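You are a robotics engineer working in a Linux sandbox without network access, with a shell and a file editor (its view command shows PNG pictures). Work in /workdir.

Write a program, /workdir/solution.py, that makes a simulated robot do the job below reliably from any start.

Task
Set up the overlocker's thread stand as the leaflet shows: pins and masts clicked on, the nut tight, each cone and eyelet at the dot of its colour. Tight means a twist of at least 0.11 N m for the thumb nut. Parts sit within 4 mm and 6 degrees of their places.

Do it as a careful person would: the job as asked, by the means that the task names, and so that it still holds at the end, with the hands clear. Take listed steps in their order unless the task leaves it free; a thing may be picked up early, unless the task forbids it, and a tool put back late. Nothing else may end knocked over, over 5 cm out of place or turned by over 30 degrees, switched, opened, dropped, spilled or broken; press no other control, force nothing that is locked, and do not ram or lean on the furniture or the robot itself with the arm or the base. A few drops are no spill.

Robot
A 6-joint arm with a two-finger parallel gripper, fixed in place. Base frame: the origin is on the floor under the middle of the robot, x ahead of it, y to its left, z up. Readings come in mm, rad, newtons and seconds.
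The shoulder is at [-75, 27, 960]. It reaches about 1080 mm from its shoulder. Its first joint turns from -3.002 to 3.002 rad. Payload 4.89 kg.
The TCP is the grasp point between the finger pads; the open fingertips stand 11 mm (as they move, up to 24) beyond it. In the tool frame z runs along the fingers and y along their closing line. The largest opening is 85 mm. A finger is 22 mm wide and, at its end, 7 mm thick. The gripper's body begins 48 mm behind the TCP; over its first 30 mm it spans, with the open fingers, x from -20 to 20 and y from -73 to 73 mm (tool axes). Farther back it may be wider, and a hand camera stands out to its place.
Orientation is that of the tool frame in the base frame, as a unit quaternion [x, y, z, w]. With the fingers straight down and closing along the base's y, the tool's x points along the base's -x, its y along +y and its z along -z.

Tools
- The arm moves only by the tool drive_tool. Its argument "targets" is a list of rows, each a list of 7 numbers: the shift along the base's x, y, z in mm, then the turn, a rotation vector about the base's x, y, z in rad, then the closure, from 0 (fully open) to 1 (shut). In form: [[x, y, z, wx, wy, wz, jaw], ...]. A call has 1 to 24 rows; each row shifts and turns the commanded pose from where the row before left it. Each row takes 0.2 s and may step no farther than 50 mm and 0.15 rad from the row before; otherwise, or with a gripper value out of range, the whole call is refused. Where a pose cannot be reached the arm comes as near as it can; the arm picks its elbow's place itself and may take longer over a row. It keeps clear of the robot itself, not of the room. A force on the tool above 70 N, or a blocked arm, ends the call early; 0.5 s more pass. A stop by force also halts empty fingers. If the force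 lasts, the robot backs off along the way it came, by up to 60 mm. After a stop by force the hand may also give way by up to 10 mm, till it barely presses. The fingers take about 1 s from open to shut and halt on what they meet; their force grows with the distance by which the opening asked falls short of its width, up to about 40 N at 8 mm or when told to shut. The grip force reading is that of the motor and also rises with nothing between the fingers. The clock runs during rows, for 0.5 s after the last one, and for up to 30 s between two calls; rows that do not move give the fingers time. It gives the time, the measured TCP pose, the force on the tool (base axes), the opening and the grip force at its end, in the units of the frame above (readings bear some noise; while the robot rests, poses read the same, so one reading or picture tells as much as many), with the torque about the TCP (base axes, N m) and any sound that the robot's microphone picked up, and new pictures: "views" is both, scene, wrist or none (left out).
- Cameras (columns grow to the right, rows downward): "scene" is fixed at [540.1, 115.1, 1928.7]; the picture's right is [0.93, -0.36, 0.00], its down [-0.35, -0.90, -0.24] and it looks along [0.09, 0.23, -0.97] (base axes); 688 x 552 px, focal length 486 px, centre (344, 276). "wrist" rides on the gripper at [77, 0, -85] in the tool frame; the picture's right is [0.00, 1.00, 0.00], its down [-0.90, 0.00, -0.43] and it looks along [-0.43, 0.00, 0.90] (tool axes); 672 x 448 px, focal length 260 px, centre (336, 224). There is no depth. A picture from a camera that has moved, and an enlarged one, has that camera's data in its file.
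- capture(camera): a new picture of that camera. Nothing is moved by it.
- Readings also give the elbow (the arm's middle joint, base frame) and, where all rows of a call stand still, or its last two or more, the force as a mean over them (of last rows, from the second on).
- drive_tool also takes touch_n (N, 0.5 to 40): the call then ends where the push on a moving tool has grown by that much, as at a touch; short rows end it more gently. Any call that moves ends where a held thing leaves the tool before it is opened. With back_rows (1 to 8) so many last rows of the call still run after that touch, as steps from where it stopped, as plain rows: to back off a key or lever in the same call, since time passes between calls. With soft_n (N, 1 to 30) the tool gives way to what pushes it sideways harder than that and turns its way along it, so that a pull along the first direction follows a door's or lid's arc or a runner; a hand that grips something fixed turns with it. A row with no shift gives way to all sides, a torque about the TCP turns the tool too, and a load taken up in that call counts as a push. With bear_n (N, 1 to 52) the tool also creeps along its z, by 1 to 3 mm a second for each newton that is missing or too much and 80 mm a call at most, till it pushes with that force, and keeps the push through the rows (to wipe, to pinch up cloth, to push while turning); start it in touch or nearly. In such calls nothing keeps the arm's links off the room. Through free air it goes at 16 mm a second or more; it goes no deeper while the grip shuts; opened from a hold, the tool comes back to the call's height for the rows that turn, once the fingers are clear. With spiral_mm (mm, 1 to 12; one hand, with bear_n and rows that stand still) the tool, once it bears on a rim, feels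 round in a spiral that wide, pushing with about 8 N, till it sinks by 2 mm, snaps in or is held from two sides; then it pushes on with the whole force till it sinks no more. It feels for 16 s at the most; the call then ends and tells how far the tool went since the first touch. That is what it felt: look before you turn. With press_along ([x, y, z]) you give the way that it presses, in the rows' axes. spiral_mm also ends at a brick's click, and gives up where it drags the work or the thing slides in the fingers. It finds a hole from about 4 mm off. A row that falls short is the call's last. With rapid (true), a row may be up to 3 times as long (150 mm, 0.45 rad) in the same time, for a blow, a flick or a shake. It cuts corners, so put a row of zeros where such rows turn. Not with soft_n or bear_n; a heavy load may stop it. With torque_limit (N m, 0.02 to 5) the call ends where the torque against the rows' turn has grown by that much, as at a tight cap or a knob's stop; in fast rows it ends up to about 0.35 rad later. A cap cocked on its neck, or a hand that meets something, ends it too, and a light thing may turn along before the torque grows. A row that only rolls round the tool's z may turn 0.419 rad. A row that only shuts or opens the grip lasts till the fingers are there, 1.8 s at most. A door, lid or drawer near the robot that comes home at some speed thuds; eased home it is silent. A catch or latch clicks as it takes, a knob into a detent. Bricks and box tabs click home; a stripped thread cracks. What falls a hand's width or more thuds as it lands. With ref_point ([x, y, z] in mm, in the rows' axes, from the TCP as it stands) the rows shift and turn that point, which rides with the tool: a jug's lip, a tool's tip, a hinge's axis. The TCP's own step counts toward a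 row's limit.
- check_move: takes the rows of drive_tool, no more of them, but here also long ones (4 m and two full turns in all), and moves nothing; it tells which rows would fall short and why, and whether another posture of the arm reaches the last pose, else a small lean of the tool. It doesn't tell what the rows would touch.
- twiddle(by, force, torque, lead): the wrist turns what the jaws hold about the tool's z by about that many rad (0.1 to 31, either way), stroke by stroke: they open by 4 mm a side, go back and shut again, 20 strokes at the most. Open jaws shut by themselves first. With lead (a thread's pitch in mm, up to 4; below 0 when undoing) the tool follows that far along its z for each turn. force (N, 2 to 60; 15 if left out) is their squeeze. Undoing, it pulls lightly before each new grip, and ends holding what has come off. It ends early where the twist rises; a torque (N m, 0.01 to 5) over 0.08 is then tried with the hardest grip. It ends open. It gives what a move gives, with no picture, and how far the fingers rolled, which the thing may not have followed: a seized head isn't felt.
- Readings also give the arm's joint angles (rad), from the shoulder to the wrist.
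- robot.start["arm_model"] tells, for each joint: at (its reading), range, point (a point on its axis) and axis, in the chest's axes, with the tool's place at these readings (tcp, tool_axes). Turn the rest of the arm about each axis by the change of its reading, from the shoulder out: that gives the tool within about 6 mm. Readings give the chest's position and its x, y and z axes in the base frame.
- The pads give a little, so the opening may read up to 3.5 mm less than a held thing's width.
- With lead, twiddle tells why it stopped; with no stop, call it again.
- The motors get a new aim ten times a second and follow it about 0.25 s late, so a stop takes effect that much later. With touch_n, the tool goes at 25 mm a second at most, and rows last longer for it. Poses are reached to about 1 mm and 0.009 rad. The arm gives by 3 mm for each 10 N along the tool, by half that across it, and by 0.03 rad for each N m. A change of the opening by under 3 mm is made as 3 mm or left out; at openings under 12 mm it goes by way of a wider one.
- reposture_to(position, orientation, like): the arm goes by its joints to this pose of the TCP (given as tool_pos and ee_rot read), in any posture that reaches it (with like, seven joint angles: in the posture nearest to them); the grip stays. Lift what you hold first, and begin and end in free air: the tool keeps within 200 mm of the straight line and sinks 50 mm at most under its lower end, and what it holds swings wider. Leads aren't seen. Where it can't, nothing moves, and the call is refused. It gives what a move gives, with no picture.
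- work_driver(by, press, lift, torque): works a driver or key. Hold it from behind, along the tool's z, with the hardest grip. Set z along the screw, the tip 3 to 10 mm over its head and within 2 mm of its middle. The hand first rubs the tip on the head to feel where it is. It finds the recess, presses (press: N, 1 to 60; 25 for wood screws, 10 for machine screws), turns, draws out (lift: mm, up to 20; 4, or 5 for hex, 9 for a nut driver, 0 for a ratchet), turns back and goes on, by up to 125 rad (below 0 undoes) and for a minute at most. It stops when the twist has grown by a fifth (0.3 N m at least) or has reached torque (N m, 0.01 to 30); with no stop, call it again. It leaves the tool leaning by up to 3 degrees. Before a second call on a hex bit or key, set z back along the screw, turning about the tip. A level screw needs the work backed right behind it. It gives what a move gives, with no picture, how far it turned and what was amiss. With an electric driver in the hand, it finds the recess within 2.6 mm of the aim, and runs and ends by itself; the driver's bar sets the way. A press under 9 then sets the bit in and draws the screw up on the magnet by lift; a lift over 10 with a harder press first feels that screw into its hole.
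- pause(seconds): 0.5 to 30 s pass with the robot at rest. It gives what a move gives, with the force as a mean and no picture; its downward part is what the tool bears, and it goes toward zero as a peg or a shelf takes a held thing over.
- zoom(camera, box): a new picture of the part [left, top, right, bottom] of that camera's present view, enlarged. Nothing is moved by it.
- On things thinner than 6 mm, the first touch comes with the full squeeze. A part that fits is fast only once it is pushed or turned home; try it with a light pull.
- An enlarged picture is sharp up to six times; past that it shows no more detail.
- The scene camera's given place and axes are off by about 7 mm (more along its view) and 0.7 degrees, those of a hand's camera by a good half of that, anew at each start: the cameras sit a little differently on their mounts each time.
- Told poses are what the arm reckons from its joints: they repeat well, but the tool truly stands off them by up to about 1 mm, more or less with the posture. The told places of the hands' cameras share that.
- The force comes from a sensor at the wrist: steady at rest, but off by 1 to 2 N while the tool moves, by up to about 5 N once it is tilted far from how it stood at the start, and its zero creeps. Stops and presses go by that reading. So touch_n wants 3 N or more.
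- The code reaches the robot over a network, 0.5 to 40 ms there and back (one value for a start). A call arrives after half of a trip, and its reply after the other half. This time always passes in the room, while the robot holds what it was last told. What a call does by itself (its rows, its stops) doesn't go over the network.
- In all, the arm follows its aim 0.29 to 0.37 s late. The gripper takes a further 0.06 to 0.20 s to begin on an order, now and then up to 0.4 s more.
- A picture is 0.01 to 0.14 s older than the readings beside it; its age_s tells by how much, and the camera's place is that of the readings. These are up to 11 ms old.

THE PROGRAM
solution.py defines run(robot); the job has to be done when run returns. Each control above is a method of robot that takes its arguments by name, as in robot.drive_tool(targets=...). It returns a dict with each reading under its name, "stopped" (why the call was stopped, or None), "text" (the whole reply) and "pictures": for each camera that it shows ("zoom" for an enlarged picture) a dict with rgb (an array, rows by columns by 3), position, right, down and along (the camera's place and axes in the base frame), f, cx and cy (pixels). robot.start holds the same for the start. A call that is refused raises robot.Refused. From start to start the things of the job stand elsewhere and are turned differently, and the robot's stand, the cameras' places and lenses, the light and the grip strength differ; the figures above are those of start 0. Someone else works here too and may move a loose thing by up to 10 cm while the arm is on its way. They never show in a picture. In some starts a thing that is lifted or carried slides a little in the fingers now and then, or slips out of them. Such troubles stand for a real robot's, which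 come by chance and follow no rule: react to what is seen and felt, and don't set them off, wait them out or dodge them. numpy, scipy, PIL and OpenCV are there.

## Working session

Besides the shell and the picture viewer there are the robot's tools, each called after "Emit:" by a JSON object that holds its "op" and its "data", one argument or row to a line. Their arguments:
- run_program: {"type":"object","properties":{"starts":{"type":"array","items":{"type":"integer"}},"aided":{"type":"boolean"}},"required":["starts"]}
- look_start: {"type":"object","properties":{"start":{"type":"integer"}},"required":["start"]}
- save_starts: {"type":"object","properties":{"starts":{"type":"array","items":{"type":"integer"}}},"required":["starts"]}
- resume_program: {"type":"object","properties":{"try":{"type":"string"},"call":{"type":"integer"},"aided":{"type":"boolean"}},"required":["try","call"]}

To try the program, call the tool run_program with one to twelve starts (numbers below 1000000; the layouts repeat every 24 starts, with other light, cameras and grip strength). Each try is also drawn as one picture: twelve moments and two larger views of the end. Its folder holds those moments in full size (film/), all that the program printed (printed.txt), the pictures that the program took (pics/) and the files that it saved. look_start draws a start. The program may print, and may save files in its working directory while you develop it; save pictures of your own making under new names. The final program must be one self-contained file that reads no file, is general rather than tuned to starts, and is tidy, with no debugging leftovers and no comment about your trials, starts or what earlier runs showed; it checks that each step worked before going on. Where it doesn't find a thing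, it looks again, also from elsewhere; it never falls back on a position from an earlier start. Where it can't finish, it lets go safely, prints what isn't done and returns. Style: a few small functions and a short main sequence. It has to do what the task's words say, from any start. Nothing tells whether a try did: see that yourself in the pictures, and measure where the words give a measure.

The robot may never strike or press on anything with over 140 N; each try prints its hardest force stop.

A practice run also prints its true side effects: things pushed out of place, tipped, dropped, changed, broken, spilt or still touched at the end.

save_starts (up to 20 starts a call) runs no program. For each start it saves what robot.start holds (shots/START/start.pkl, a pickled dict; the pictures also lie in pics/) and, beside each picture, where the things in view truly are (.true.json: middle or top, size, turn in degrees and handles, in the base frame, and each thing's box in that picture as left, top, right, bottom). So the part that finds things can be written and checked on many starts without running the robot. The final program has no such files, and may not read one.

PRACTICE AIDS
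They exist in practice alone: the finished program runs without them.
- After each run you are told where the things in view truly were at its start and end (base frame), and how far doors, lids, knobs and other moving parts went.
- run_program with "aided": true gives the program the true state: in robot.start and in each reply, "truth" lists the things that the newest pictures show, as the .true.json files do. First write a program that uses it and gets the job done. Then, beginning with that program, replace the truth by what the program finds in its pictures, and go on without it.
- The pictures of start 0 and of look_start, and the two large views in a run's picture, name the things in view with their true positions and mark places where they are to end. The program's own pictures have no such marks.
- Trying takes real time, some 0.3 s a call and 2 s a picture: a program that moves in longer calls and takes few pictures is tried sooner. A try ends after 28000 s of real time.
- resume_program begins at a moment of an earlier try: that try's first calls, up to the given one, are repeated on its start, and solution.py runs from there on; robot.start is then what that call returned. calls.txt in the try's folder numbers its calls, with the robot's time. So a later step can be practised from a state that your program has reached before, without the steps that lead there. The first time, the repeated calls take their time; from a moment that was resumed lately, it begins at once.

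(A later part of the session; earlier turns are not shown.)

View /workdir/pics/m.png

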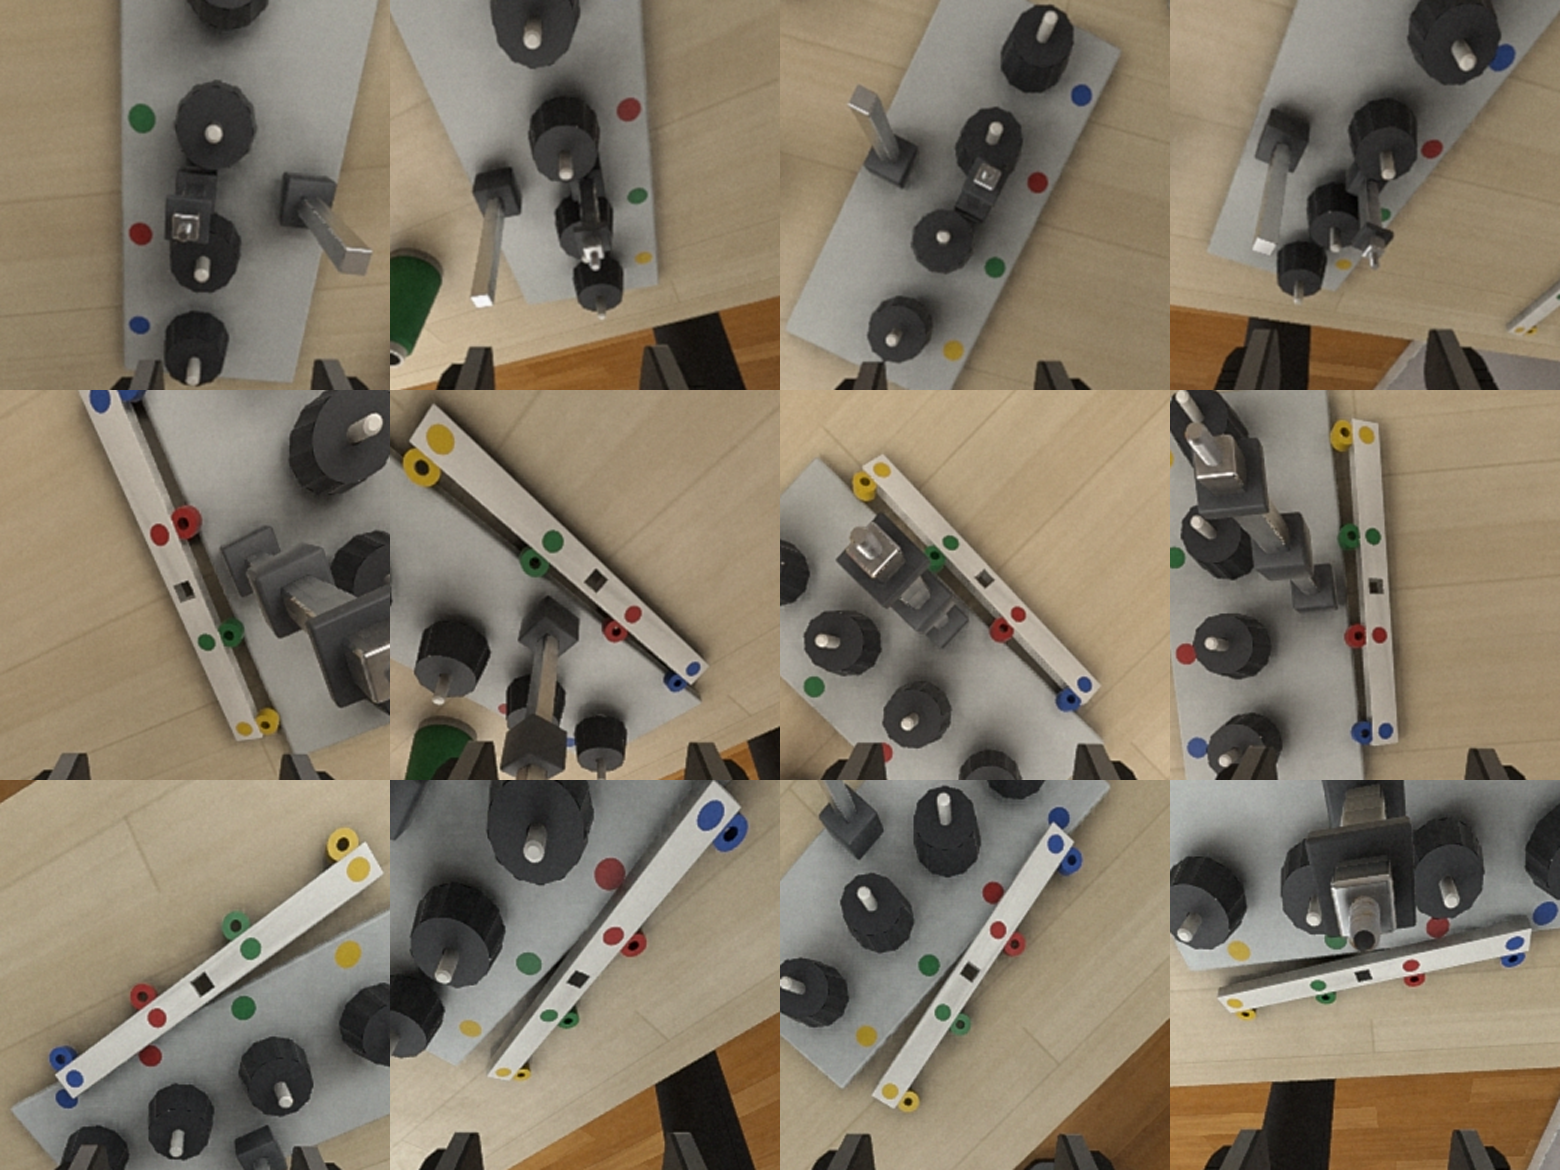

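```bash
cd /workdir && wc -l src/*.py && cat src/a_core.py src/b_vision.py
```

```text
  319 src/a_core.py
  375 src/b_vision.py
  164 src/c_room.py
  319 src/d_plan.py
  119 src/e_arm.py
  517 src/f_job.py
 1813 total
"""Assembles the overlocker's thread stand in the order of its leaflet.

Lengths are in mm and angles in rad; poses are 4 x 4 matrices in the robot's base frame.
"""
from contextlib import suppress
from dataclasses import dataclass, field, replace
from functools import cache, cached_property, partial
from heapq import heappop, heappush
from itertools import pairwise, product

import cv2
import numpy as np
from scipy.ndimage import minimum_filter1d
from scipy.optimize import least_squares
from scipy.spatial import cKDTree
from scipy.spatial.transform import Rotation

# ---------------------------------------------------------------- geometry

EX, EY, UP = np.eye(3)
DEG = np.pi / 180


class Setback(Exception):
    """A step did not work out and has to be taken up again."""


def dot(a, b):
    return np.einsum("...k,...k", a, b)


def cross(a, b):
    return a[..., [1, 2, 0]] * b[..., [2, 0, 1]] - a[..., [2, 0, 1]] * b[..., [1, 2, 0]]


def norm(v):
    return np.sqrt(dot(v, v))


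def unit(v):
    return v / np.maximum(norm(v), 1e-9)[..., None]


def frame(position, axes=np.eye(3)):
    position = np.asarray(position, float)
    pose = np.zeros(np.broadcast_shapes(position.shape[:-1], axes.shape[:-2]) + (4, 4))
    pose[..., :3, :3], pose[..., :3, 3], pose[..., 3, 3] = axes, position, 1
    return pose


def turn(axis, angle=1.0):
    return frame([0, 0, 0], Rotation.from_rotvec(np.multiply.outer(angle, axis)).as_matrix())


def twist(step):
    """The pose for a shift and a rotation vector, given as six numbers."""
    step = np.asarray(step, float)
    return frame(step[..., :3], Rotation.from_rotvec(step[..., 3:]).as_matrix())


def apply(pose, points):
    return np.atleast_2d(points) @ np.swapaxes(pose[..., :3, :3], -1, -2) + pose[..., None, :3, 3]


def between(start, goal):
    """The shift and rotation vector, in base axes, that take one pose to another."""
    spin = Rotation.from_matrix(goal[:3, :3] @ start[:3, :3].T).as_rotvec()
    return np.r_[goal[:3, 3] - start[:3, 3], spin]


def raised(pose, height):
    return frame(np.multiply.outer(height, UP)) @ pose


def segment_distance(points, a, b):
    along = np.clip(dot(points - a, b - a) / dot(b - a, b - a), 0, 1)
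    return norm(points - a - along[..., None] * (b - a))


inv = np.linalg.inv

# ---------------------------------------------------------------- the robot

SHOULDER = np.array([60.0, 0.0, 960.0])
UPPER_ARM, FOREARM, SIDESTEP, WRIST, HAND = 425.0, 392.0, 134.0, 100.0, 242.1
JOINT_LOW = np.array([-1.9, -0.12, 0.15, 0.4, 0.3, -2.95])
JOINT_HIGH = np.array([1.75, 1.9, 2.7, 4.5, 2.84, 2.95])
CAMERA = frame([77, 0, -85]) @ turn(EY, -25.45 * DEG) @ turn(UP, 90 * DEG)
FULL_OPENING = 85.0
FARTHEST = 1070.0   # from the shoulder, for a thing on the table


def skeleton(joints):
    """The elbow, the three wrist joints and the tool's pose at these joint angles."""
    swivel, shoulder, elbow, pitch, lean, roll = np.moveaxis(joints, -1, 0)[..., None]
    out = np.cos(swivel) * EX + np.sin(swivel) * EY
    left = cross(UP, out)
    bend = SHOULDER + UPPER_ARM * (np.sin(shoulder) * out + np.cos(shoulder) * UP)
    first = bend + FOREARM * (np.sin(shoulder + elbow) * out + np.cos(shoulder + elbow) * UP)
    link = np.cos(pitch - shoulder - elbow) * out + np.sin(pitch - shoulder - elbow) * UP
    z = np.sin(lean) * cross(left, link) + np.cos(lean) * left
    x = -np.cos(roll) * link - np.sin(roll) * cross(z, link)
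    second = first + SIDESTEP * left
    third = second + WRIST * link
    return bend, first, second, third, frame(third + HAND * z, np.stack([x, cross(z, x), z], -1))


def joints_for(pose):
    """Joint angles, elbow up, for tool poses; out of reach, the elbow comes out straight."""
    x, z = pose[..., :3, 0], pose[..., :3, 2]
    wrist = pose[..., :3, 3] - HAND * z - SHOULDER
    swivel = np.arctan2(wrist[..., 1], wrist[..., 0])
    swivel = swivel - np.arcsin(np.minimum(SIDESTEP / norm(wrist[..., :2]), 1))
    out = np.stack([np.cos(swivel), np.sin(swivel), 0 * swivel], -1)
    left = cross(UP, out)
    link = unit(cross(z, left))
    ahead, above = dot(wrist - WRIST * link, out), dot(wrist - WRIST * link, UP)
    stretch = (ahead ** 2 + above ** 2 - UPPER_ARM ** 2 - FOREARM ** 2) / (2 * UPPER_ARM * FOREARM)
    elbow = np.arccos(np.clip(stretch, -1, 1))
    shoulder = np.arctan2(ahead, above)
    shoulder = shoulder - np.arctan2(FOREARM * np.sin(elbow), UPPER_ARM + FOREARM * np.cos(elbow))
    pitch = shoulder + elbow + np.arctan2(link[..., 2], dot(link, out))
    lean = np.arccos(np.clip(dot(z, left), -1, 1))
    roll = np.arctan2(-dot(x, cross(z, link)), -dot(x, link))
    return np.stack([swivel, shoulder, elbow, pitch, lean, roll], -1)


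def fingertip(opening):
    """How far the fingertips stand beyond the TCP; their linkage swings them forward as they shut."""
    return np.sqrt(57.15 ** 2 - (opening / 2 - 5.2) ** 2) - 32.8


@cache
def hand_boxes(opening):
    """Lower and upper corners, in the tool frame, of the fingers, the palm and what is fixed to it."""
    y, z = opening / 2, fingertip(opening)
    finger = np.array([[[-11, y, z - 38], [11, y + 7, z]],
                       [[-8, y + 7, z - 40], [8, y + 14, z - 6]],
                       [[-19, y, -50], [19, y + 30, z - 39]],
                       [[-15, 30, -92], [15, 63 + y / 4, -36]]])
    rest = np.array([[[-20, -44, -96], [20, 44, -47]],
                     [[35, -13, -122], [95, 13, -80]],
                     [[-54, -20, -117], [-31, 20, -79]]])
    return np.concatenate([finger, np.sort(finger * [1, -1, 1], axis=1), rest])


def box_corners(boxes):
    return boxes[:, list(product((0, 1), repeat=3)), [0, 1, 2]]


# ---------------------------------------------------------------- the parts


@dataclass
class Solid:
    """A convex piece of a part: a lower and an upper outline; a flat mark where the two coincide."""
    colour: str
    rims: np.ndarray

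    @property
    def corners(self):
        return self.rims.reshape(-1, 3)

    def surface(self, spacing=7.0):
        """Points spread over the sides and the top."""
        loop = np.concatenate([self.rims, self.rims[:, :1]], 1)
        run = np.r_[0, np.cumsum(norm(np.diff(loop[0], axis=0)))]
        stops = np.linspace(0, run[-1], int(run[-1] / spacing) + 5)
        low, high = (np.stack([np.interp(stops, run, c) for c in rim.T], 1) for rim in loop)
        middle = self.rims[1].mean(0)
        sides = np.linspace(low, high, int(norm(high - low).max() / spacing) + 2)
        top = np.linspace(high, 0 * high + middle, int(norm(high - middle).max() / (2 * spacing)) + 2)
        return np.concatenate([sides, top]).reshape(-1, 3)


def round_solid(colour, z0, z1, r0, r1=None, x=0.0, y=0.0):
    a = np.linspace(0, 2 * np.pi, 48, endpoint=False)
    return Solid(colour, np.array([np.c_[x + r * np.cos(a), y + r * np.sin(a), 0 * a + z]
                                   for r, z in ((r0, z0), (r1 or r0, z1))]))


def box_solid(colour, z0, z1, length, width=None, y=0.0, bevel=0.6):
    a, b = length / 2, (width or length) / 2
    half = np.array([[a, b - bevel], [a - bevel, b], [bevel - a, b], [-a, b - bevel]])
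    outline = np.r_[half, -half] + [0, y]
    return Solid(colour, np.array([np.c_[outline, np.full(8, z)] for z in (z0, z1)]))


@dataclass(eq=False)
class Part:
    """A kind of part. Its origin is the middle of its foot and its z runs up its axis."""
    name: str
    solids: list
    marks: list = field(default_factory=list)
    sides: int = 0            # ways round in which it fits; 0 for any
    rests: tuple = (0,)       # tilts of its axis, in degrees, at which it stays on the table
    grips: tuple = ()         # height on the axis and width, for each place to hold it by
    depth: float = 0.0        # how far it goes on after it first meets its seat
    push: float = 0.0         # N, to send it home
    clicks: bool = False
    lean: float = 60.0        # degrees that the tool may lean while it is put on
    slides: tuple = (0,)      # how far over its seat it may be let go, where the hand has no room lower down

    @cached_property
    def points(self):
        return np.concatenate([solid.surface() for solid in self.solids])

    @cached_property
    def boxes(self):
        return np.array([[solid.corners.min(0), solid.corners.max(0)] for solid in self.solids])

    @cached_property
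    def middle(self):
        return UP * self.points[:, 2].max() / 2

    @cached_property
    def anchor(self):
        """The piece by whose colour it is spotted."""
        return self.marks[2] if self.marks else self.solids[0]

    @cached_property
    def radius(self):
        return norm(self.points - self.middle).max()

    def resting(self, tilt, level):
        """Its pose at rest on a level, with its middle over the origin."""
        pose = turn(EY, tilt * DEG) @ frame(-self.middle)
        return raised(pose, level - apply(pose, self.points)[:, 2].min())

    def spins(self, step=15):
        return turn(UP, np.arange(0, 360, 360 / self.sides if self.sides else step) * DEG)


ROW = {"yellow": -117.0, "green": -39.0, "red": 39.0, "blue": 117.0}
PLATE, STUD_Y, POST_Y, DOT_Y = 12.0, -13.0, 51.0, -61.0

BASE = Part("base", [box_solid("white", 0, PLATE, 330, 149.5, bevel=2), box_solid("metal", PLATE, 32, 14, y=POST_Y)]
            + [round_solid("metal", PLATE, 20, 4, x=x, y=STUD_Y) for x in ROW.values()],
            [round_solid(colour, PLATE, PLATE, 9, x=x, y=DOT_Y) for colour, x in ROW.items()], sides=1)
PIN = Part("spool pin", [round_solid("white", 0, 11, 12), round_solid("white", 11, 12, 12, 11),
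                         round_solid("white", 12, 64.5, 4), round_solid("white", 64.5, 66, 4, 2.6)],
           rests=(0, 98.5), grips=((40, 8), (50, 8), (28, 8), (60, 8), (6, 24)), depth=8, push=25, clicks=True)
HOLDER = Part("cone holder", [round_solid("black", 0, 31.7, 25.3, 21.3)],
              rests=(0, 97, 180), grips=((17, 50),), depth=54, push=8)
MAST = Part("long mast", [box_solid("black", 0, 24, 31.8, bevel=1), box_solid("metal", 24, 125, 12)],
            sides=4, rests=(0, 95.6), grips=((60, 12), (80, 12), (108, 12), (12, 32)), depth=20, push=28, clicks=True)
EXTENSION = Part("mast extension", [box_solid("black", 0, 25, 26, bevel=1), box_solid("metal", 25, 83, 12),
                                    box_solid("black", 83, 89, 22), box_solid("metal", 89, 100, 11.6),
                                    round_solid("metal", 100, 112, 2.9)],
                 sides=4, rests=(0, 91.8), grips=((46, 12), (64, 12), (12, 26)), depth=22, push=28, clicks=True)
BAR = Part("guide bar", [box_solid("white", 0, 12, 256, 21.8)]
           + [round_solid(colour, 0, 11.5, 9, x=x, y=-17) for colour, x in ROW.items()],
           [round_solid(colour, 12, 12, 6.6, x=x) for colour, x in ROW.items()]
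           + [box_solid("hole", 12, 12, 12.5, bevel=0.1)], sides=1, grips=((6, 22),), depth=11, push=8)
NUT = Part("thumb nut", [round_solid("black", 0, 15.6, 12.4)], rests=(0, 90), grips=((9, 26),), depth=11, push=6, lean=0)
CONES = {colour: Part(f"{colour} cone",
                      [round_solid(colour, 14, 97.5, 31.3, 21.5), round_solid(colour, 97.5, 99.5, 21.5, 17.5),
                       round_solid("card", 0, 14, 32, 30.8), round_solid("card", 99.5, 109.5, 17.25, 16.25)],
                      rests=(0, 96.7), grips=((90, 48), (70, 53), (104, 45), (45, 59)), depth=66, push=6,
                      slides=(0, 12, 24)) for colour in ROW}


@dataclass(eq=False)
class Seat:
    """The place of a part on the finished stand, in the base's frame."""
    part: Part
    place: tuple
    covered: bool = False   # by the guide bar, so that the part has to come in from a side


LEAFLET = [[Seat(PIN, (x, STUD_Y, PLATE)) for x in ROW.values()],
           [Seat(HOLDER, (x, STUD_Y, 24)) for x in ROW.values()],
           [Seat(MAST, (0, POST_Y, PLATE))],
           [Seat(EXTENSION, (0, POST_Y, 115))],
           [Seat(BAR, (0, POST_Y, 204))],
           [Seat(NUT, (0, POST_Y, 216))],
           [Seat(CONES[colour], (x, STUD_Y, PLATE), covered=True) for colour, x in ROW.items()]]


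@dataclass(eq=False)
class Thing:
    """One part in the room."""
    part: Part
    pose: np.ndarray = None   # as last seen; None while it is lost
    seat: Seat = None         # where it has been put on
    fast: bool = True         # false for a nut that would not come tight
    setbacks: int = 0
    trace: np.ndarray = None  # where it was when it got lost

    def lose(self):
        self.trace, self.pose, self.seat = self.middle, None, None

    @property
    def points(self):
        return apply(self.pose, self.part.points)

    @property
    def shapes(self):
        return [apply(self.pose, solid.corners) for solid in self.part.solids]

    @property
    def middle(self):
        return apply(self.pose, self.part.middle)[0]

    @property
    def slant(self):
        """The angle of its axis to the vertical, in degrees."""
        return np.arccos(np.clip(self.pose[2, 2], -1, 1)) / DEG

    @property
    def tilt(self):
        """The nearest tilt at which it can rest."""
        return min(self.part.rests, key=lambda tilt: abs(tilt - self.slant))

    @property
    def upright(self):
        return self.slant < 25


# ---------------------------------------------------------------- seeing

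# Mean and spread of (brightness, red over blue, green over both), as logarithms and against the wood.
COLOURS = {"wood": ((-0.1, 0.005, 0.0), (0.22, 0.035, 0.018)),
           "white": ((0.08, -0.2, -0.03), (0.25, 0.06, 0.02)),
           "black": ((-0.95, -0.22, -0.04), (0.4, 0.11, 0.035)),
           "red": ((-0.7, 0.75, -0.48), (0.4, 0.25, 0.13)),
           "green": ((-0.8, -0.38, 0.48), (0.4, 0.15, 0.12)),
           "blue": ((-0.7, -1.05, -0.13), (0.4, 0.25, 0.06)),
           "yellow": ((-0.4, 1.05, 0.42), (0.4, 0.3, 0.12)),
           "other": ((-0.4, 0.3, 0.0), (0.7, 0.6, 0.3))}
PLATE_TINT = (0.13, -0.25, -0.03)
RECOGNISED, GONE = 0.6, 0.47
USUAL_TABLE_HEIGHT, CLUTTER_HEIGHT = 740.0, 300.0


def blurred(image, sigma):
    return cv2.GaussianBlur(np.float32(image), (0, 0), sigma)


def grown(mask, pixels):
    size = 2 * int(round(pixels)) + 1
    return cv2.dilate(mask, cv2.getStructuringElement(cv2.MORPH_ELLIPSE, (size, size)))


def sample(image, pixels):
    x, y = np.moveaxis(pixels.astype(np.float32), -1, 0)
    return cv2.remap(image, x, y, cv2.INTER_LINEAR, borderMode=cv2.BORDER_REPLICATE)


def fill(mask, pixels, value=1):
    hull = cv2.convexHull(np.clip(pixels * 16, -1e6, 1e6).astype(np.int32))
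    cv2.fillConvexPoly(mask, hull, value, cv2.LINE_8, 4)


def opposed(rgb):
    red, green, blue = cv2.split(rgb)
    return np.dstack([(red + green + blue) / 3, red - blue, green - (red + blue) / 2])


def colour_features(rgb, blur):
    return opposed(np.log(blurred(rgb, blur) + 4))


def gradients(features, blur):
< truncated lines 373-435 >
...lace(self, rgb=self.rgb[window], hidden=self.hidden[window], centre=self.centre - low)


def outline(view, part, pose):
    """Visible points of the part's outline (part frame), their normals in the picture and their weights."""
    solids = part.solids[:1 if part is BASE else None]
    cover = np.zeros_like(view.hidden)
    for solid in solids:
        fill(cover, view.project(apply(pose, solid.corners)))
    found = []
    for solid, is_mark in [(s, False) for s in solids] + [(s, True) for s in part.marks]:
        pixels = view.project(apply(pose, solid.corners))
        ring = cv2.convexHull(pixels.astype(np.float32), returnPoints=False)[:, 0]
        ring = np.r_[ring, ring[0]]
        run = np.r_[0, np.cumsum(norm(np.diff(pixels[ring], axis=0)))]
        stops = np.linspace(0, run[-1], min(int(run[-1] / (1.0 if is_mark else 2.5)), 200), endpoint=False)
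        points = np.stack([np.interp(stops, run, c) for c in solid.corners[ring].T], 1)
        normals = unit(np.diff(pixels[ring], axis=0))[np.searchsorted(run, stops, "right") - 1, ::-1] * [1, -1]
        pixels = view.project(apply(pose, points))
        good = view.shows(pixels) & (is_mark | (sample(cover, (pixels + 2.5 * normals)[None])[0] == 0))
        weight = 1.0 if solid.colour in COLOURS and (is_mark or part is not BASE) else 0.4
        found.append((points[good], normals[good], np.full(good.sum(), weight)))
    return [np.concatenate(column) for column in zip(*found)]


def outline_scores(view, part, pose, trials, blur):
    """How well, up to 1, edges in the picture run along the outline at each of the trial poses."""
    points, normals, weights = outline(view, part, pose)
    if len(points) < 15:
        return np.zeros(len(trials))
    directions = edge_directions(*gradients(colour_features(view.rgb, blur), blur))
    wanted = np.c_[normals[:, 0] ** 2 - normals[:, 1] ** 2, 2 * normals.prod(1)] * (weights / weights.sum())[:, None]
    return np.einsum("tpk,pk->t", sample(directions, view.project(apply(trials, points))), wanted)


def edge_matches(view, part, pose, reach):
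    """For each outline point, the strongest edge within reach (pixels) along its normal."""
    points, normals, weights = outline(view, part, pose)
    if not len(points):
        return points, normals, normals, weights
    line = view.project(apply(pose, points))[:, None] + normals[:, None] * np.linspace(-reach, reach, 33)[:, None]
    gx, gy = (sample(slope, line) for slope in view.slopes)
    strength = norm(gx * normals[:, :1, None] + gy * normals[:, 1:, None])
    peaks = (strength / np.maximum(strength.max(1, keepdims=True), 1e-6)) ** 16
    targets = (line * peaks[..., None]).sum(1) / np.maximum(peaks.sum(1), 1e-6)[:, None]
    return points, normals, targets, weights * np.minimum(strength.max(1) / 2, 1)


def misfit(view, pose, matches):
    points, normals, targets, weights = matches
    return dot(view.project(apply(pose, points)) - targets, normals) * weights


def locate(view, part, pose, pivot, spread):
    """Fits the part's outline to the picture and returns the pose and its score.

    The part may shift along and turn about the axes of pivot by up to the six numbers in spread.
    """
    scale = view.scale(apply(pose, part.middle)[0])
    spread = np.array(spread, float)
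    free = np.flatnonzero(spread)
    travel = spread * ([1] * 3 + [part.radius] * 3)
    view = view.around(apply(pose, part.points), norm(travel) * scale + 15)
    grid = max(1.0, 1.5 / scale, (np.prod(2 * travel[free]) / 3000) ** (1 / len(free)))
    steps = np.array(list(product(*(np.arange(-n, n + 1) * s / max(n, 1) for s, n in zip(spread, travel // grid)))))

    def moved(step):
        return pivot @ twist(step) @ inv(pivot) @ pose

    def residuals(values, matches):
        step[free] = values
        return np.r_[misfit(view, moved(step), matches), values / spread[free] * np.sqrt(len(matches[0]) + 1) / 6]

    scores = outline_scores(view, part, pose, moved(steps), max(1.0, 0.4 * grid * scale))
    step = steps[np.argmax(scores - 0.03 * norm(steps[:, free] / spread[free]))]
    for reach in np.maximum(np.array([1.5, 1.0, 0.5]) * grid * scale, 2.2):
        step[free] = least_squares(residuals, step[free], args=(edge_matches(view, part, moved(step), reach),),
                                   loss="cauchy", f_scale=reach / 4, x_scale=spread[free], max_nfev=15).x
    pose = moved(step)
    return pose, outline_scores(view, part, pose, pose[None], max(1.0, 0.35 * scale))[0]


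def background(features, seen, usual, tolerance):
    """The colour that a bare surface has at each cell, under the light that falls there."""
    coarse, seen = features[::8, ::8], seen[::8, ::8]
    alike = seen & (abs(coarse - usual)[..., 1:] < (0.09, 0.05)).all(-1)
    local = np.median(coarse[alike], 0) if alike.sum() > 20 else np.float32(usual)
    for _ in range(6):
        bare = (seen & (abs(coarse - local) < tolerance).all(-1))[..., None]
        spread = blurred(np.dstack([coarse * bare, bare]), 4)
        local = (spread[..., :3] + 0.02 * local) / (spread[..., 3:] + 0.02)
    return cv2.resize(local, features.shape[1::-1])


class Ground:
    """A picture laid out on the table's level: each cell's likelihood of each colour, and its edges."""
    CELL = 1.5

    def __init__(self, view, level, low, high, wood):
        self.view, self.level, self.corner = view, level, low[:2]
        columns, rows = ((high - low)[:2] / self.CELL).astype(int)
        places = self.place(np.stack(np.meshgrid(np.arange(columns), np.arange(rows)), -1))
        pixels = view.project(places)
        self.seen = view.shows(pixels) & (unit(view.pose[:3, 3] - places)[..., 2] > 0.55)
        features = blurred(sample(colour_features(view.rgb, 0.7), pixels), 0.6)
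        self.tints = features - background(features, self.seen, wood, (0.35, 0.05, 0.03))
        odds = [np.exp(-dot(off, off) / 2) / np.sqrt(np.prod(spread, dtype=np.float32)) + 1e-12
                for mean, spread in COLOURS.values() for off in [(self.tints - np.float32(mean)) / np.float32(spread)]]
        self.colours = dict(zip(COLOURS, odds / sum(odds)))
        self.wood = self.seen & (self.colours["wood"] > 0.5)
        self.edges = edge_directions(*gradients(blurred(features, 0.6), 0.8))
        self.blank(~self.seen)

    def place(self, cells):
        return np.concatenate([self.corner + self.CELL * cells, np.full(cells.shape[:-1] + (1,), self.level)], -1)

    def cells(self, points):
        return (self.view.cast(points, self.level)[..., :2] - self.corner) / self.CELL

    def mask(self, shapes, margin=0.0):
        mask = np.zeros(self.seen.shape, np.uint8)
        for corners in shapes:
            fill(mask, self.cells(corners))
        return grown(mask, margin / self.CELL) > 0

    def share_seen(self, thing):
        cells = self.cells(thing.points)
        inside = ((cells > 20) & (cells < np.array(self.seen.shape[::-1]) - 20)).all(1)
        return (inside * sample(np.float32(self.seen), cells[None])[0]).mean()

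    def blank(self, mask):
        """Lets these cells speak neither for nor against any part."""
        for likelihood in self.colours.values():
            likelihood[mask] = 0.45
        self.edges[mask], self.seen[mask] = 0, False

    def explain(self, thing):
        """Takes a known thing out of the search; the base's plate then counts as bare ground."""
        shapes = thing.shapes
        if thing.part is BASE:
            plate = self.mask(shapes[:1], 3) & self.seen
            off = (self.tints - background(self.tints, plate, PLATE_TINT, (0.15, 0.025, 0.02))) / (0.11, 0.035, 0.05)
            plain = np.exp(-dot(off, off) ** 2) * plate
            self.colours["wood"] += self.colours["white"] * plain
            self.colours["white"] *= 1 - plain
            shapes = shapes[1:] + [apply(thing.pose, mark.corners) for mark in BASE.marks]
        self.blank(self.mask(shapes, 2))

    def scores(self, part, pose, reach):
        """How well, up to 1, the part's silhouette fits for each shift of up to reach (mm) from a pose."""
        eye = self.view.pose[:3, 3]
        shapes = [(solid.colour, apply(pose, solid.corners)) for solid in part.solids]
        shapes.sort(key=lambda shape: -norm(shape[1].mean(0) - eye) * (not part.marks))
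        if (eye - pose[:3, 3]) @ pose[:3, 2] > 0:
            shapes += [(mark.colour, apply(pose, mark.corners)) for mark in part.marks]
        layers = [(colour, self.cells(corners)) for colour, corners in shapes]
        every = np.concatenate([cells for _, cells in layers])
        low, slack = np.floor(every.min(0)).astype(int) - 5, int(reach / self.CELL)
        high = np.ceil(every.max(0)).astype(int) + 5
        if (low < slack).any() or (high + slack > self.seen.shape[::-1]).any():
            return np.zeros((2 * slack + 1,) * 2, np.float32)
        names = list(dict.fromkeys(colour for colour, _ in layers))
        labels = np.zeros((high - low)[::-1], np.uint8)
        for colour, cells in layers:
            fill(labels, cells - low, names.index(colour) + 1)
        body = np.uint8(labels > 0)
        masks = {name: labels == k + 1 for k, name in enumerate(names) if name in COLOURS}
        masks["wood"] = grown(body, 4) > grown(body, 1)
        gx, gy = (cv2.Sobel(blurred(body, 0.6), -1, *order) for order in ((1, 0), (0, 1)))
        window = np.s_[low[1] - slack:high[1] + slack, low[0] - slack:high[0] + slack]
        edges = np.dstack([gx * gx - gy * gy, 2 * gx * gy]) / ((gx * gx + gy * gy).sum() + 1e-6)
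        score = 0.45 * cv2.matchTemplate(self.edges[window], np.float32(edges), cv2.TM_CCORR)
        for name, mask in masks.items():
            template = np.float32(mask / max(mask.sum(), 1))
            score += 0.55 / len(masks) * cv2.matchTemplate(self.colours[name][window], template, cv2.TM_CCORR)
        return score

    def match(self, part, pose, reach):
        """The best of these scores and its pose."""
        scores = self.scores(part, pose, reach)
        _, best, _, cell = cv2.minMaxLoc(scores)
        return best, frame(np.r_[(np.array(cell) - len(scores) // 2) * self.CELL, 0]) @ pose

    def support(self, thing):
        """The score of a thing where it is, making up in part for what is hidden of it."""
        return 0.25 + (self.match(thing.part, thing.pose, 2)[0] - 0.25) / max(self.share_seen(thing), 0.6)

    def follow(self, part, pose, degrees):
        """Like match, but the part may also have turned a little on the table."""
        pivot = frame(apply(pose, part.middle)[0])
        turns = np.linspace(-degrees, degrees, 7) * DEG if part.sides or abs(pose[2, 2]) < 0.9 else [0.0]
        tries = [self.match(part, pivot @ turn(UP, angle) @ inv(pivot) @ pose, 24) for angle in turns]
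        return self.match(part, max(tries, key=lambda t: t[0])[1], 5)

    def seeds(self, solid):
        """The middles of those patches, amid wood, that have about the colour and girth of a solid."""
        depth = blurred(cv2.distanceTransform(np.uint8(self.colours[solid.colour] > 0.5), cv2.DIST_L2, 5), 1.5)
        depth, girth = depth * self.CELL, np.ptp(solid.corners[:, 0]) / 2
        peaks = (depth >= grown(depth, 6)) & (depth > 0.3 * girth) & (depth < 1.7 * girth + 4)
        company = cv2.blur(np.where(self.seen, self.colours["wood"], 1), (80, 80))
        return self.place(cv2.connectedComponentsWithStats(np.uint8(peaks & (company > 0.25)))[3][1:])

    def search(self, part, level_at):
        """Scores and poses of the part at rest, the best one for each patch of its colour."""
        found = []
        for seed, tilt in product(self.seeds(part.anchor), part.rests):
            rest = part.resting(tilt, level_at(seed))
            spot = apply(rest, part.anchor.corners.mean(0))[0]
            pivot, rest = frame(self.view.cast(seed, spot[2]) * [1, 1, 0]), frame(spot * [-1, -1, 0]) @ rest
            step = 5 if part.marks else 12
            span = 360 if tilt % 180 else 360 / part.sides if part.sides else 1
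            trial = cache(lambda yaw: self.match(part, pivot @ turn(UP, yaw * DEG) @ rest, 0.2 * part.radius + 8))
            yaw = max(np.arange(0, span, step), key=lambda yaw: trial(yaw)[0])
            if trial(yaw)[0] > 0.4:
                score, pose = self.follow(part, trial(yaw)[1], step / 2)
                found.append((score - 0.03 * (tilt > 0), pose))
        return found


def sightings(grounds, solid, places):
    """Those few of a grid of places at which several pictures show a patch of a solid's colour and girth."""
    blur, votes = np.ptp(solid.corners[:, 0]) / 4 / Ground.CELL, 0
    for ground in grounds:
        patches = ground.colours[solid.colour] * ground.seen
        votes += sample(blurred(patches, blur) - blurred(patches, 3 * blur), ground.cells(places)) / len(grounds)
    for _ in range(4):
        best = np.unravel_index(votes.argmax(), votes.shape)
        if votes[best] < 0.1:
            break
        print(f"      sighting {solid.colour} {places[best]} {votes[best]:.2f}")  #DEV
        yield places[best]
        votes[norm(places - places[best]) < 45] = 0


def triangulate(grounds, part, pose, reach):
    """Shifts a part any way, by up to reach, to where several pictures bear it out best; returns score and pose."""
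    middle, steps = apply(pose, part.middle), np.linspace(-reach, reach, 13)
    shifts, total = np.stack(np.meshgrid(steps, steps, steps), -1).reshape(1, -1, 3), 0
    for ground in grounds:
        scores = ground.scores(part, pose, 1.7 * reach)
        total += sample(scores, ground.cells(middle + shifts) - ground.cells(middle) + len(scores) // 2) / len(grounds)
    total -= np.maximum(grounds[0].level - apply(pose, part.points)[:, 2].min() - shifts[..., 2], 0) / 50
    return total.max(), frame(shifts[0, total.argmax()]) @ pose


def fit_any_way(grounds, part, place):
    """The pose, however tilted, that several pictures show for a part with its anchor near a place."""
    def trial(angles, pivot, place, reach):
        pose = frame(place) @ turn(UP, angles[0] * DEG) @ turn(EY, angles[1] * DEG) @ frame(-pivot)
        return *triangulate(grounds, part, pose, reach), angles

    def climb(best):
        for step in (12, 6, 3, 1.5):
            while True:
                place = apply(best[1], part.middle)[0]
                tries = [trial(best[2] + step * np.array(way), part.middle, place, 2 + step / 2)
                         for way in product((-1, 0, 1), repeat=2)]
                best, before = max(tries, key=lambda t: t[0]), best
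                if best[0] < before[0] + 0.002:
                    break
        return best

    headings, tilts = range(0, 360, 8 if part is BAR else 20), range(0, 360 if part is BAR else 181, 20)
    tries = [trial(np.array(angles), part.anchor.corners.mean(0), place, 0.2 * part.radius + 10)
             for angles in product(headings, tilts)]
    return max(map(climb, sorted(tries, key=lambda t: -t[0])[:4]), key=lambda t: t[0])[:2]
```

```bash
cd /workdir && cat src/c_room.py
```

```text
class Room:
    """What is known of the table and of the things on it."""

    def __init__(self, scene):
        height, width = scene.rgb.shape[:2]
        middle = colour_features(scene.rgb[height // 4:-height // 4, width // 4:-width // 4], 2)
        self.wood = np.median(middle, (0, 1))
        self.level = USUAL_TABLE_HEIGHT
        self.centre = scene.cast(scene.pose[:3, 3] + scene.pose[:3, 2], self.level)
        self.scene_fix = np.eye(4)
        self.clutter = self.spots = np.zeros((0, 3))
        self.insets = np.zeros(0)   # how far each spot is from the table's edge
        self.base = Thing(BASE)
        self.things = [Thing(seat.part) for step in LEAFLET for seat in step]

    @property
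    def known(self):
        return [thing for thing in [self.base] + self.things if thing.pose is not None]

    @property
    def loose(self):
        return [thing for thing in self.things if thing.pose is not None and not thing.seat]

    @property
    def lost(self):
        return [thing for thing in self.things if thing.pose is None]

    @property
    def open_seats(self):
        """The open seats of the leaflet's first unfinished step, the farthest from the shoulder first."""
        filled = [thing.seat for thing in self.things]
        seats = next(filter(None, ([seat for seat in step if seat not in filled] for step in LEAFLET)), [])
        outward = (self.base.pose[:3, 3] - SHOULDER) @ self.base.pose[:3, 0]
        return sorted(seats, key=lambda seat: -seat.place[0] * outward)

    def seat_pose(self, seat):
        return self.base.pose @ frame(seat.place)

    def is_topmost(self, thing):
        """Tells if no later part has been put on over a seated one."""
        later = self.things[self.things.index(thing) + 1:]
        return not any(other.seat and other.part is not thing.part and other.seat.place[:2] == thing.seat.place[:2]
                       for other in later)

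    def is_astray(self, thing):
        """Tells if a loose thing is anywhere but at rest on the bare table."""
        points = thing.points
        return (self.off_plate(points).min() < 8 or abs(points[:, 2].min() - self.level) > 1.5
                or abs(thing.slant - thing.tilt) > 1)

    def move_base(self, pose):
        self.base.pose = pose
        for thing in self.things:
            if thing.seat:
                thing.pose = self.seat_pose(thing.seat)

    def off_plate(self, points):
        """How far these points are from the base's plate, seen from above."""
        local = (points - self.base.pose[:3, 3]) @ self.base.pose[:3, :2]
        return norm(np.maximum(abs(local) - BASE.boxes[0, 1, :2], 0))

    def level_at(self, point):
        return self.level + PLATE * (self.off_plate(point) == 0)

    def peril(self, places):
        """How bad a fall from these places would be; a thing should end neither on the stand nor off the table."""
        height = np.maximum(places[..., 2] - self.level, 0)
        scatter = 40 + 0.7 * height
        distance, nearest = cKDTree(self.spots[:, :2]).query(places[..., :2])
        to_edge = np.minimum(self.insets[nearest] - distance, FARTHEST - norm((places - SHOULDER)[..., :2]))
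        return height / 50 + 4 * np.exp(-self.off_plate(places) / scatter) + 8 * np.exp(-to_edge / scatter)

    def ground(self, view):
        reach = min(1.5 * (view.pose[2, 3] - self.level) + 220, 1000)
        centre = self.centre if reach == 1000 else view.pose[:3, 3]
        return Ground(view, self.level, centre - reach, centre + reach, self.wood)

    def find_base(self, ground):
        """Keeps the base's pose where the picture bears it out, else looks for it anew."""
        if self.base.pose is not None:
            score, pose = ground.follow(BASE, self.base.pose, 3)
            if score > RECOGNISED - 0.1 and norm(apply(pose, BASE.points) - self.base.points).max() < 7:
                return
        score, pose = max(ground.search(BASE, lambda point: self.level), key=lambda t: t[0], default=(0, None))
        if score > RECOGNISED:
            self.move_base(locate(ground.view, BASE, pose, pose, [4, 4, 0, 0, 0, 0.03])[0])
        elif self.base.pose is None:
            raise Setback("the base is not in sight")

    def track(self, ground):
        """Brings the things that a picture shows up to date, and takes them out of it."""
        if ground.share_seen(self.base) > 0.8:
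            self.find_base(ground)
        for thing in sorted(self.known, key=lambda thing: (thing is not self.base, -thing.points[:, 2].max())):
            if thing in self.loose and not self.is_astray(thing) and ground.share_seen(thing) > 0.85:
                score, pose = ground.follow(thing.part, thing.pose, 6)
                print(f"   follow {thing.part.name} {score:.2f} {pose[:2, 3] - thing.pose[:2, 3]}") if score < .68 else 0  #DEV
                if score < GONE:
                    thing.lose()
                    continue
                if score > RECOGNISED:
                    thing.pose = pose
            ground.explain(thing)

    def recognise(self, ground):
        """Tracks the known things in a picture, and looks in it for lost ones that are at rest."""
        self.track(ground)
        for kinds in (CONES.values(), [BAR, HOLDER], [MAST, EXTENSION, NUT], [PIN]):
            found = [(score, pose, part) for part in kinds if any(thing.part is part for thing in self.lost)
                     for score, pose in ground.search(part, self.level_at)]
            for _, pose, part in sorted(found, key=lambda t: -t[0] - t[2].radius / 400):
                thing = next((thing for thing in self.lost if thing.part is part), None)
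                if thing and ground.share_seen(Thing(part, pose)) > 0.6 and ground.match(part, pose, 3)[0] > RECOGNISED:
                    thing.pose = pose
                    print(f"   found {part.name} {_:.2f} {thing.middle} {pose[2, 2]:.1f} {TRUTH(thing)}")  #DEV
                    ground.explain(thing)

    def seek(self, grounds, target):
        """Looks in several pictures at once for lost things round a point, however they may lie."""
        span, heights = np.arange(-300, 300, 5), np.arange(self.level + 8, max(target[2] + 30, self.level + 130), 8)
        places = np.stack(np.meshgrid(target[0] + span, target[1] + span, heights), -1).reshape(-1, len(heights), 3)
        places = places[cKDTree(self.spots[:, :2]).query(places[:, 0, :2])[0] < 80]
        for thing in sorted(self.lost, key=lambda thing: -thing.part.radius):
            fits = [fit_any_way(grounds, thing.part, place) for place in sightings(grounds, thing.part.anchor, places)]
            print(f"      fits {thing.part.name} {[np.array([g.support(Thing(thing.part, p)) for g in grounds]) for _, p in fits]}")  #DEV
            for _, pose in sorted(fits, key=lambda t: -t[0]):
                if np.sort([ground.support(Thing(thing.part, pose)) for ground in grounds])[-3:].mean() > RECOGNISED:
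                    thing.pose = pose
                    print(f"   sought {thing.part.name} {_:.2f} {thing.middle} slant {thing.slant:.0f} {TRUTH(thing)}")  #DEV
                    self.settle(thing)
                    print(f"   settled {thing.middle} slant {thing.slant:.0f} astray {self.is_astray(thing)} seat {bool(thing.seat)} {TRUTH(thing)}")  #DEV
                    for ground in grounds:
                        ground.explain(thing)
                    break

    def settle(self, thing):
        """Rounds a measured pose off to one of rest, or to an open seat that the thing has slid on to by itself."""
        error, pivot = (thing.tilt - thing.slant) * DEG, frame(thing.middle)
        if abs(error) * thing.part.radius < 4:
            thing.pose = pivot @ turn(unit(cross(UP, thing.pose[:3, 2])), error) @ inv(pivot) @ thing.pose
        height = (thing.points[:, 2] - self.level_at(thing.points)).min()
        if abs(height) < 5:
            thing.pose = raised(thing.pose, -height)
        for seat in self.open_seats:
            slides_on = seat.part is thing.part and (seat.part is HOLDER or seat.covered)
            if slides_on and thing.slant < 1 and norm((self.seat_pose(seat) - thing.pose)[:3, 3]) < 5:
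                thing.seat, thing.pose = seat, self.seat_pose(seat)

    def map_table(self, ground):
        """Notes the free spots of the table, and as clutter all that borders it but its front edge."""
        bare = np.uint8(ground.wood | ground.mask([shape for thing in self.known for shape in thing.shapes], 12))
        bare = cv2.morphologyEx(bare, cv2.MORPH_OPEN, np.ones((5, 5)))
        border = max(cv2.findContours(bare, cv2.RETR_EXTERNAL, cv2.CHAIN_APPROX_NONE)[0], key=cv2.contourArea)
        top, hull = np.zeros_like(bare), np.zeros_like(bare)
        cv2.fillPoly(top, [border], 1)
        fill(hull, border[:, 0])
        rim = ground.place(border[::9, 0])
        inward = rim + 45 * unit((SHOULDER - rim) * [1, 1, 0])
        rim = rim[sample(hull, ground.cells(inward)[None])[0] > 0]
        self.clutter = (rim[:, None] + np.arange(10, CLUTTER_HEIGHT, 25)[:, None] * UP).reshape(-1, 3)
        insets = cv2.distanceTransform(top, cv2.DIST_L2, 5)[::14, ::14] * ground.CELL
        self.spots, self.insets = ground.place(np.argwhere(insets > 75)[:, ::-1] * 14), insets[insets > 75]
```

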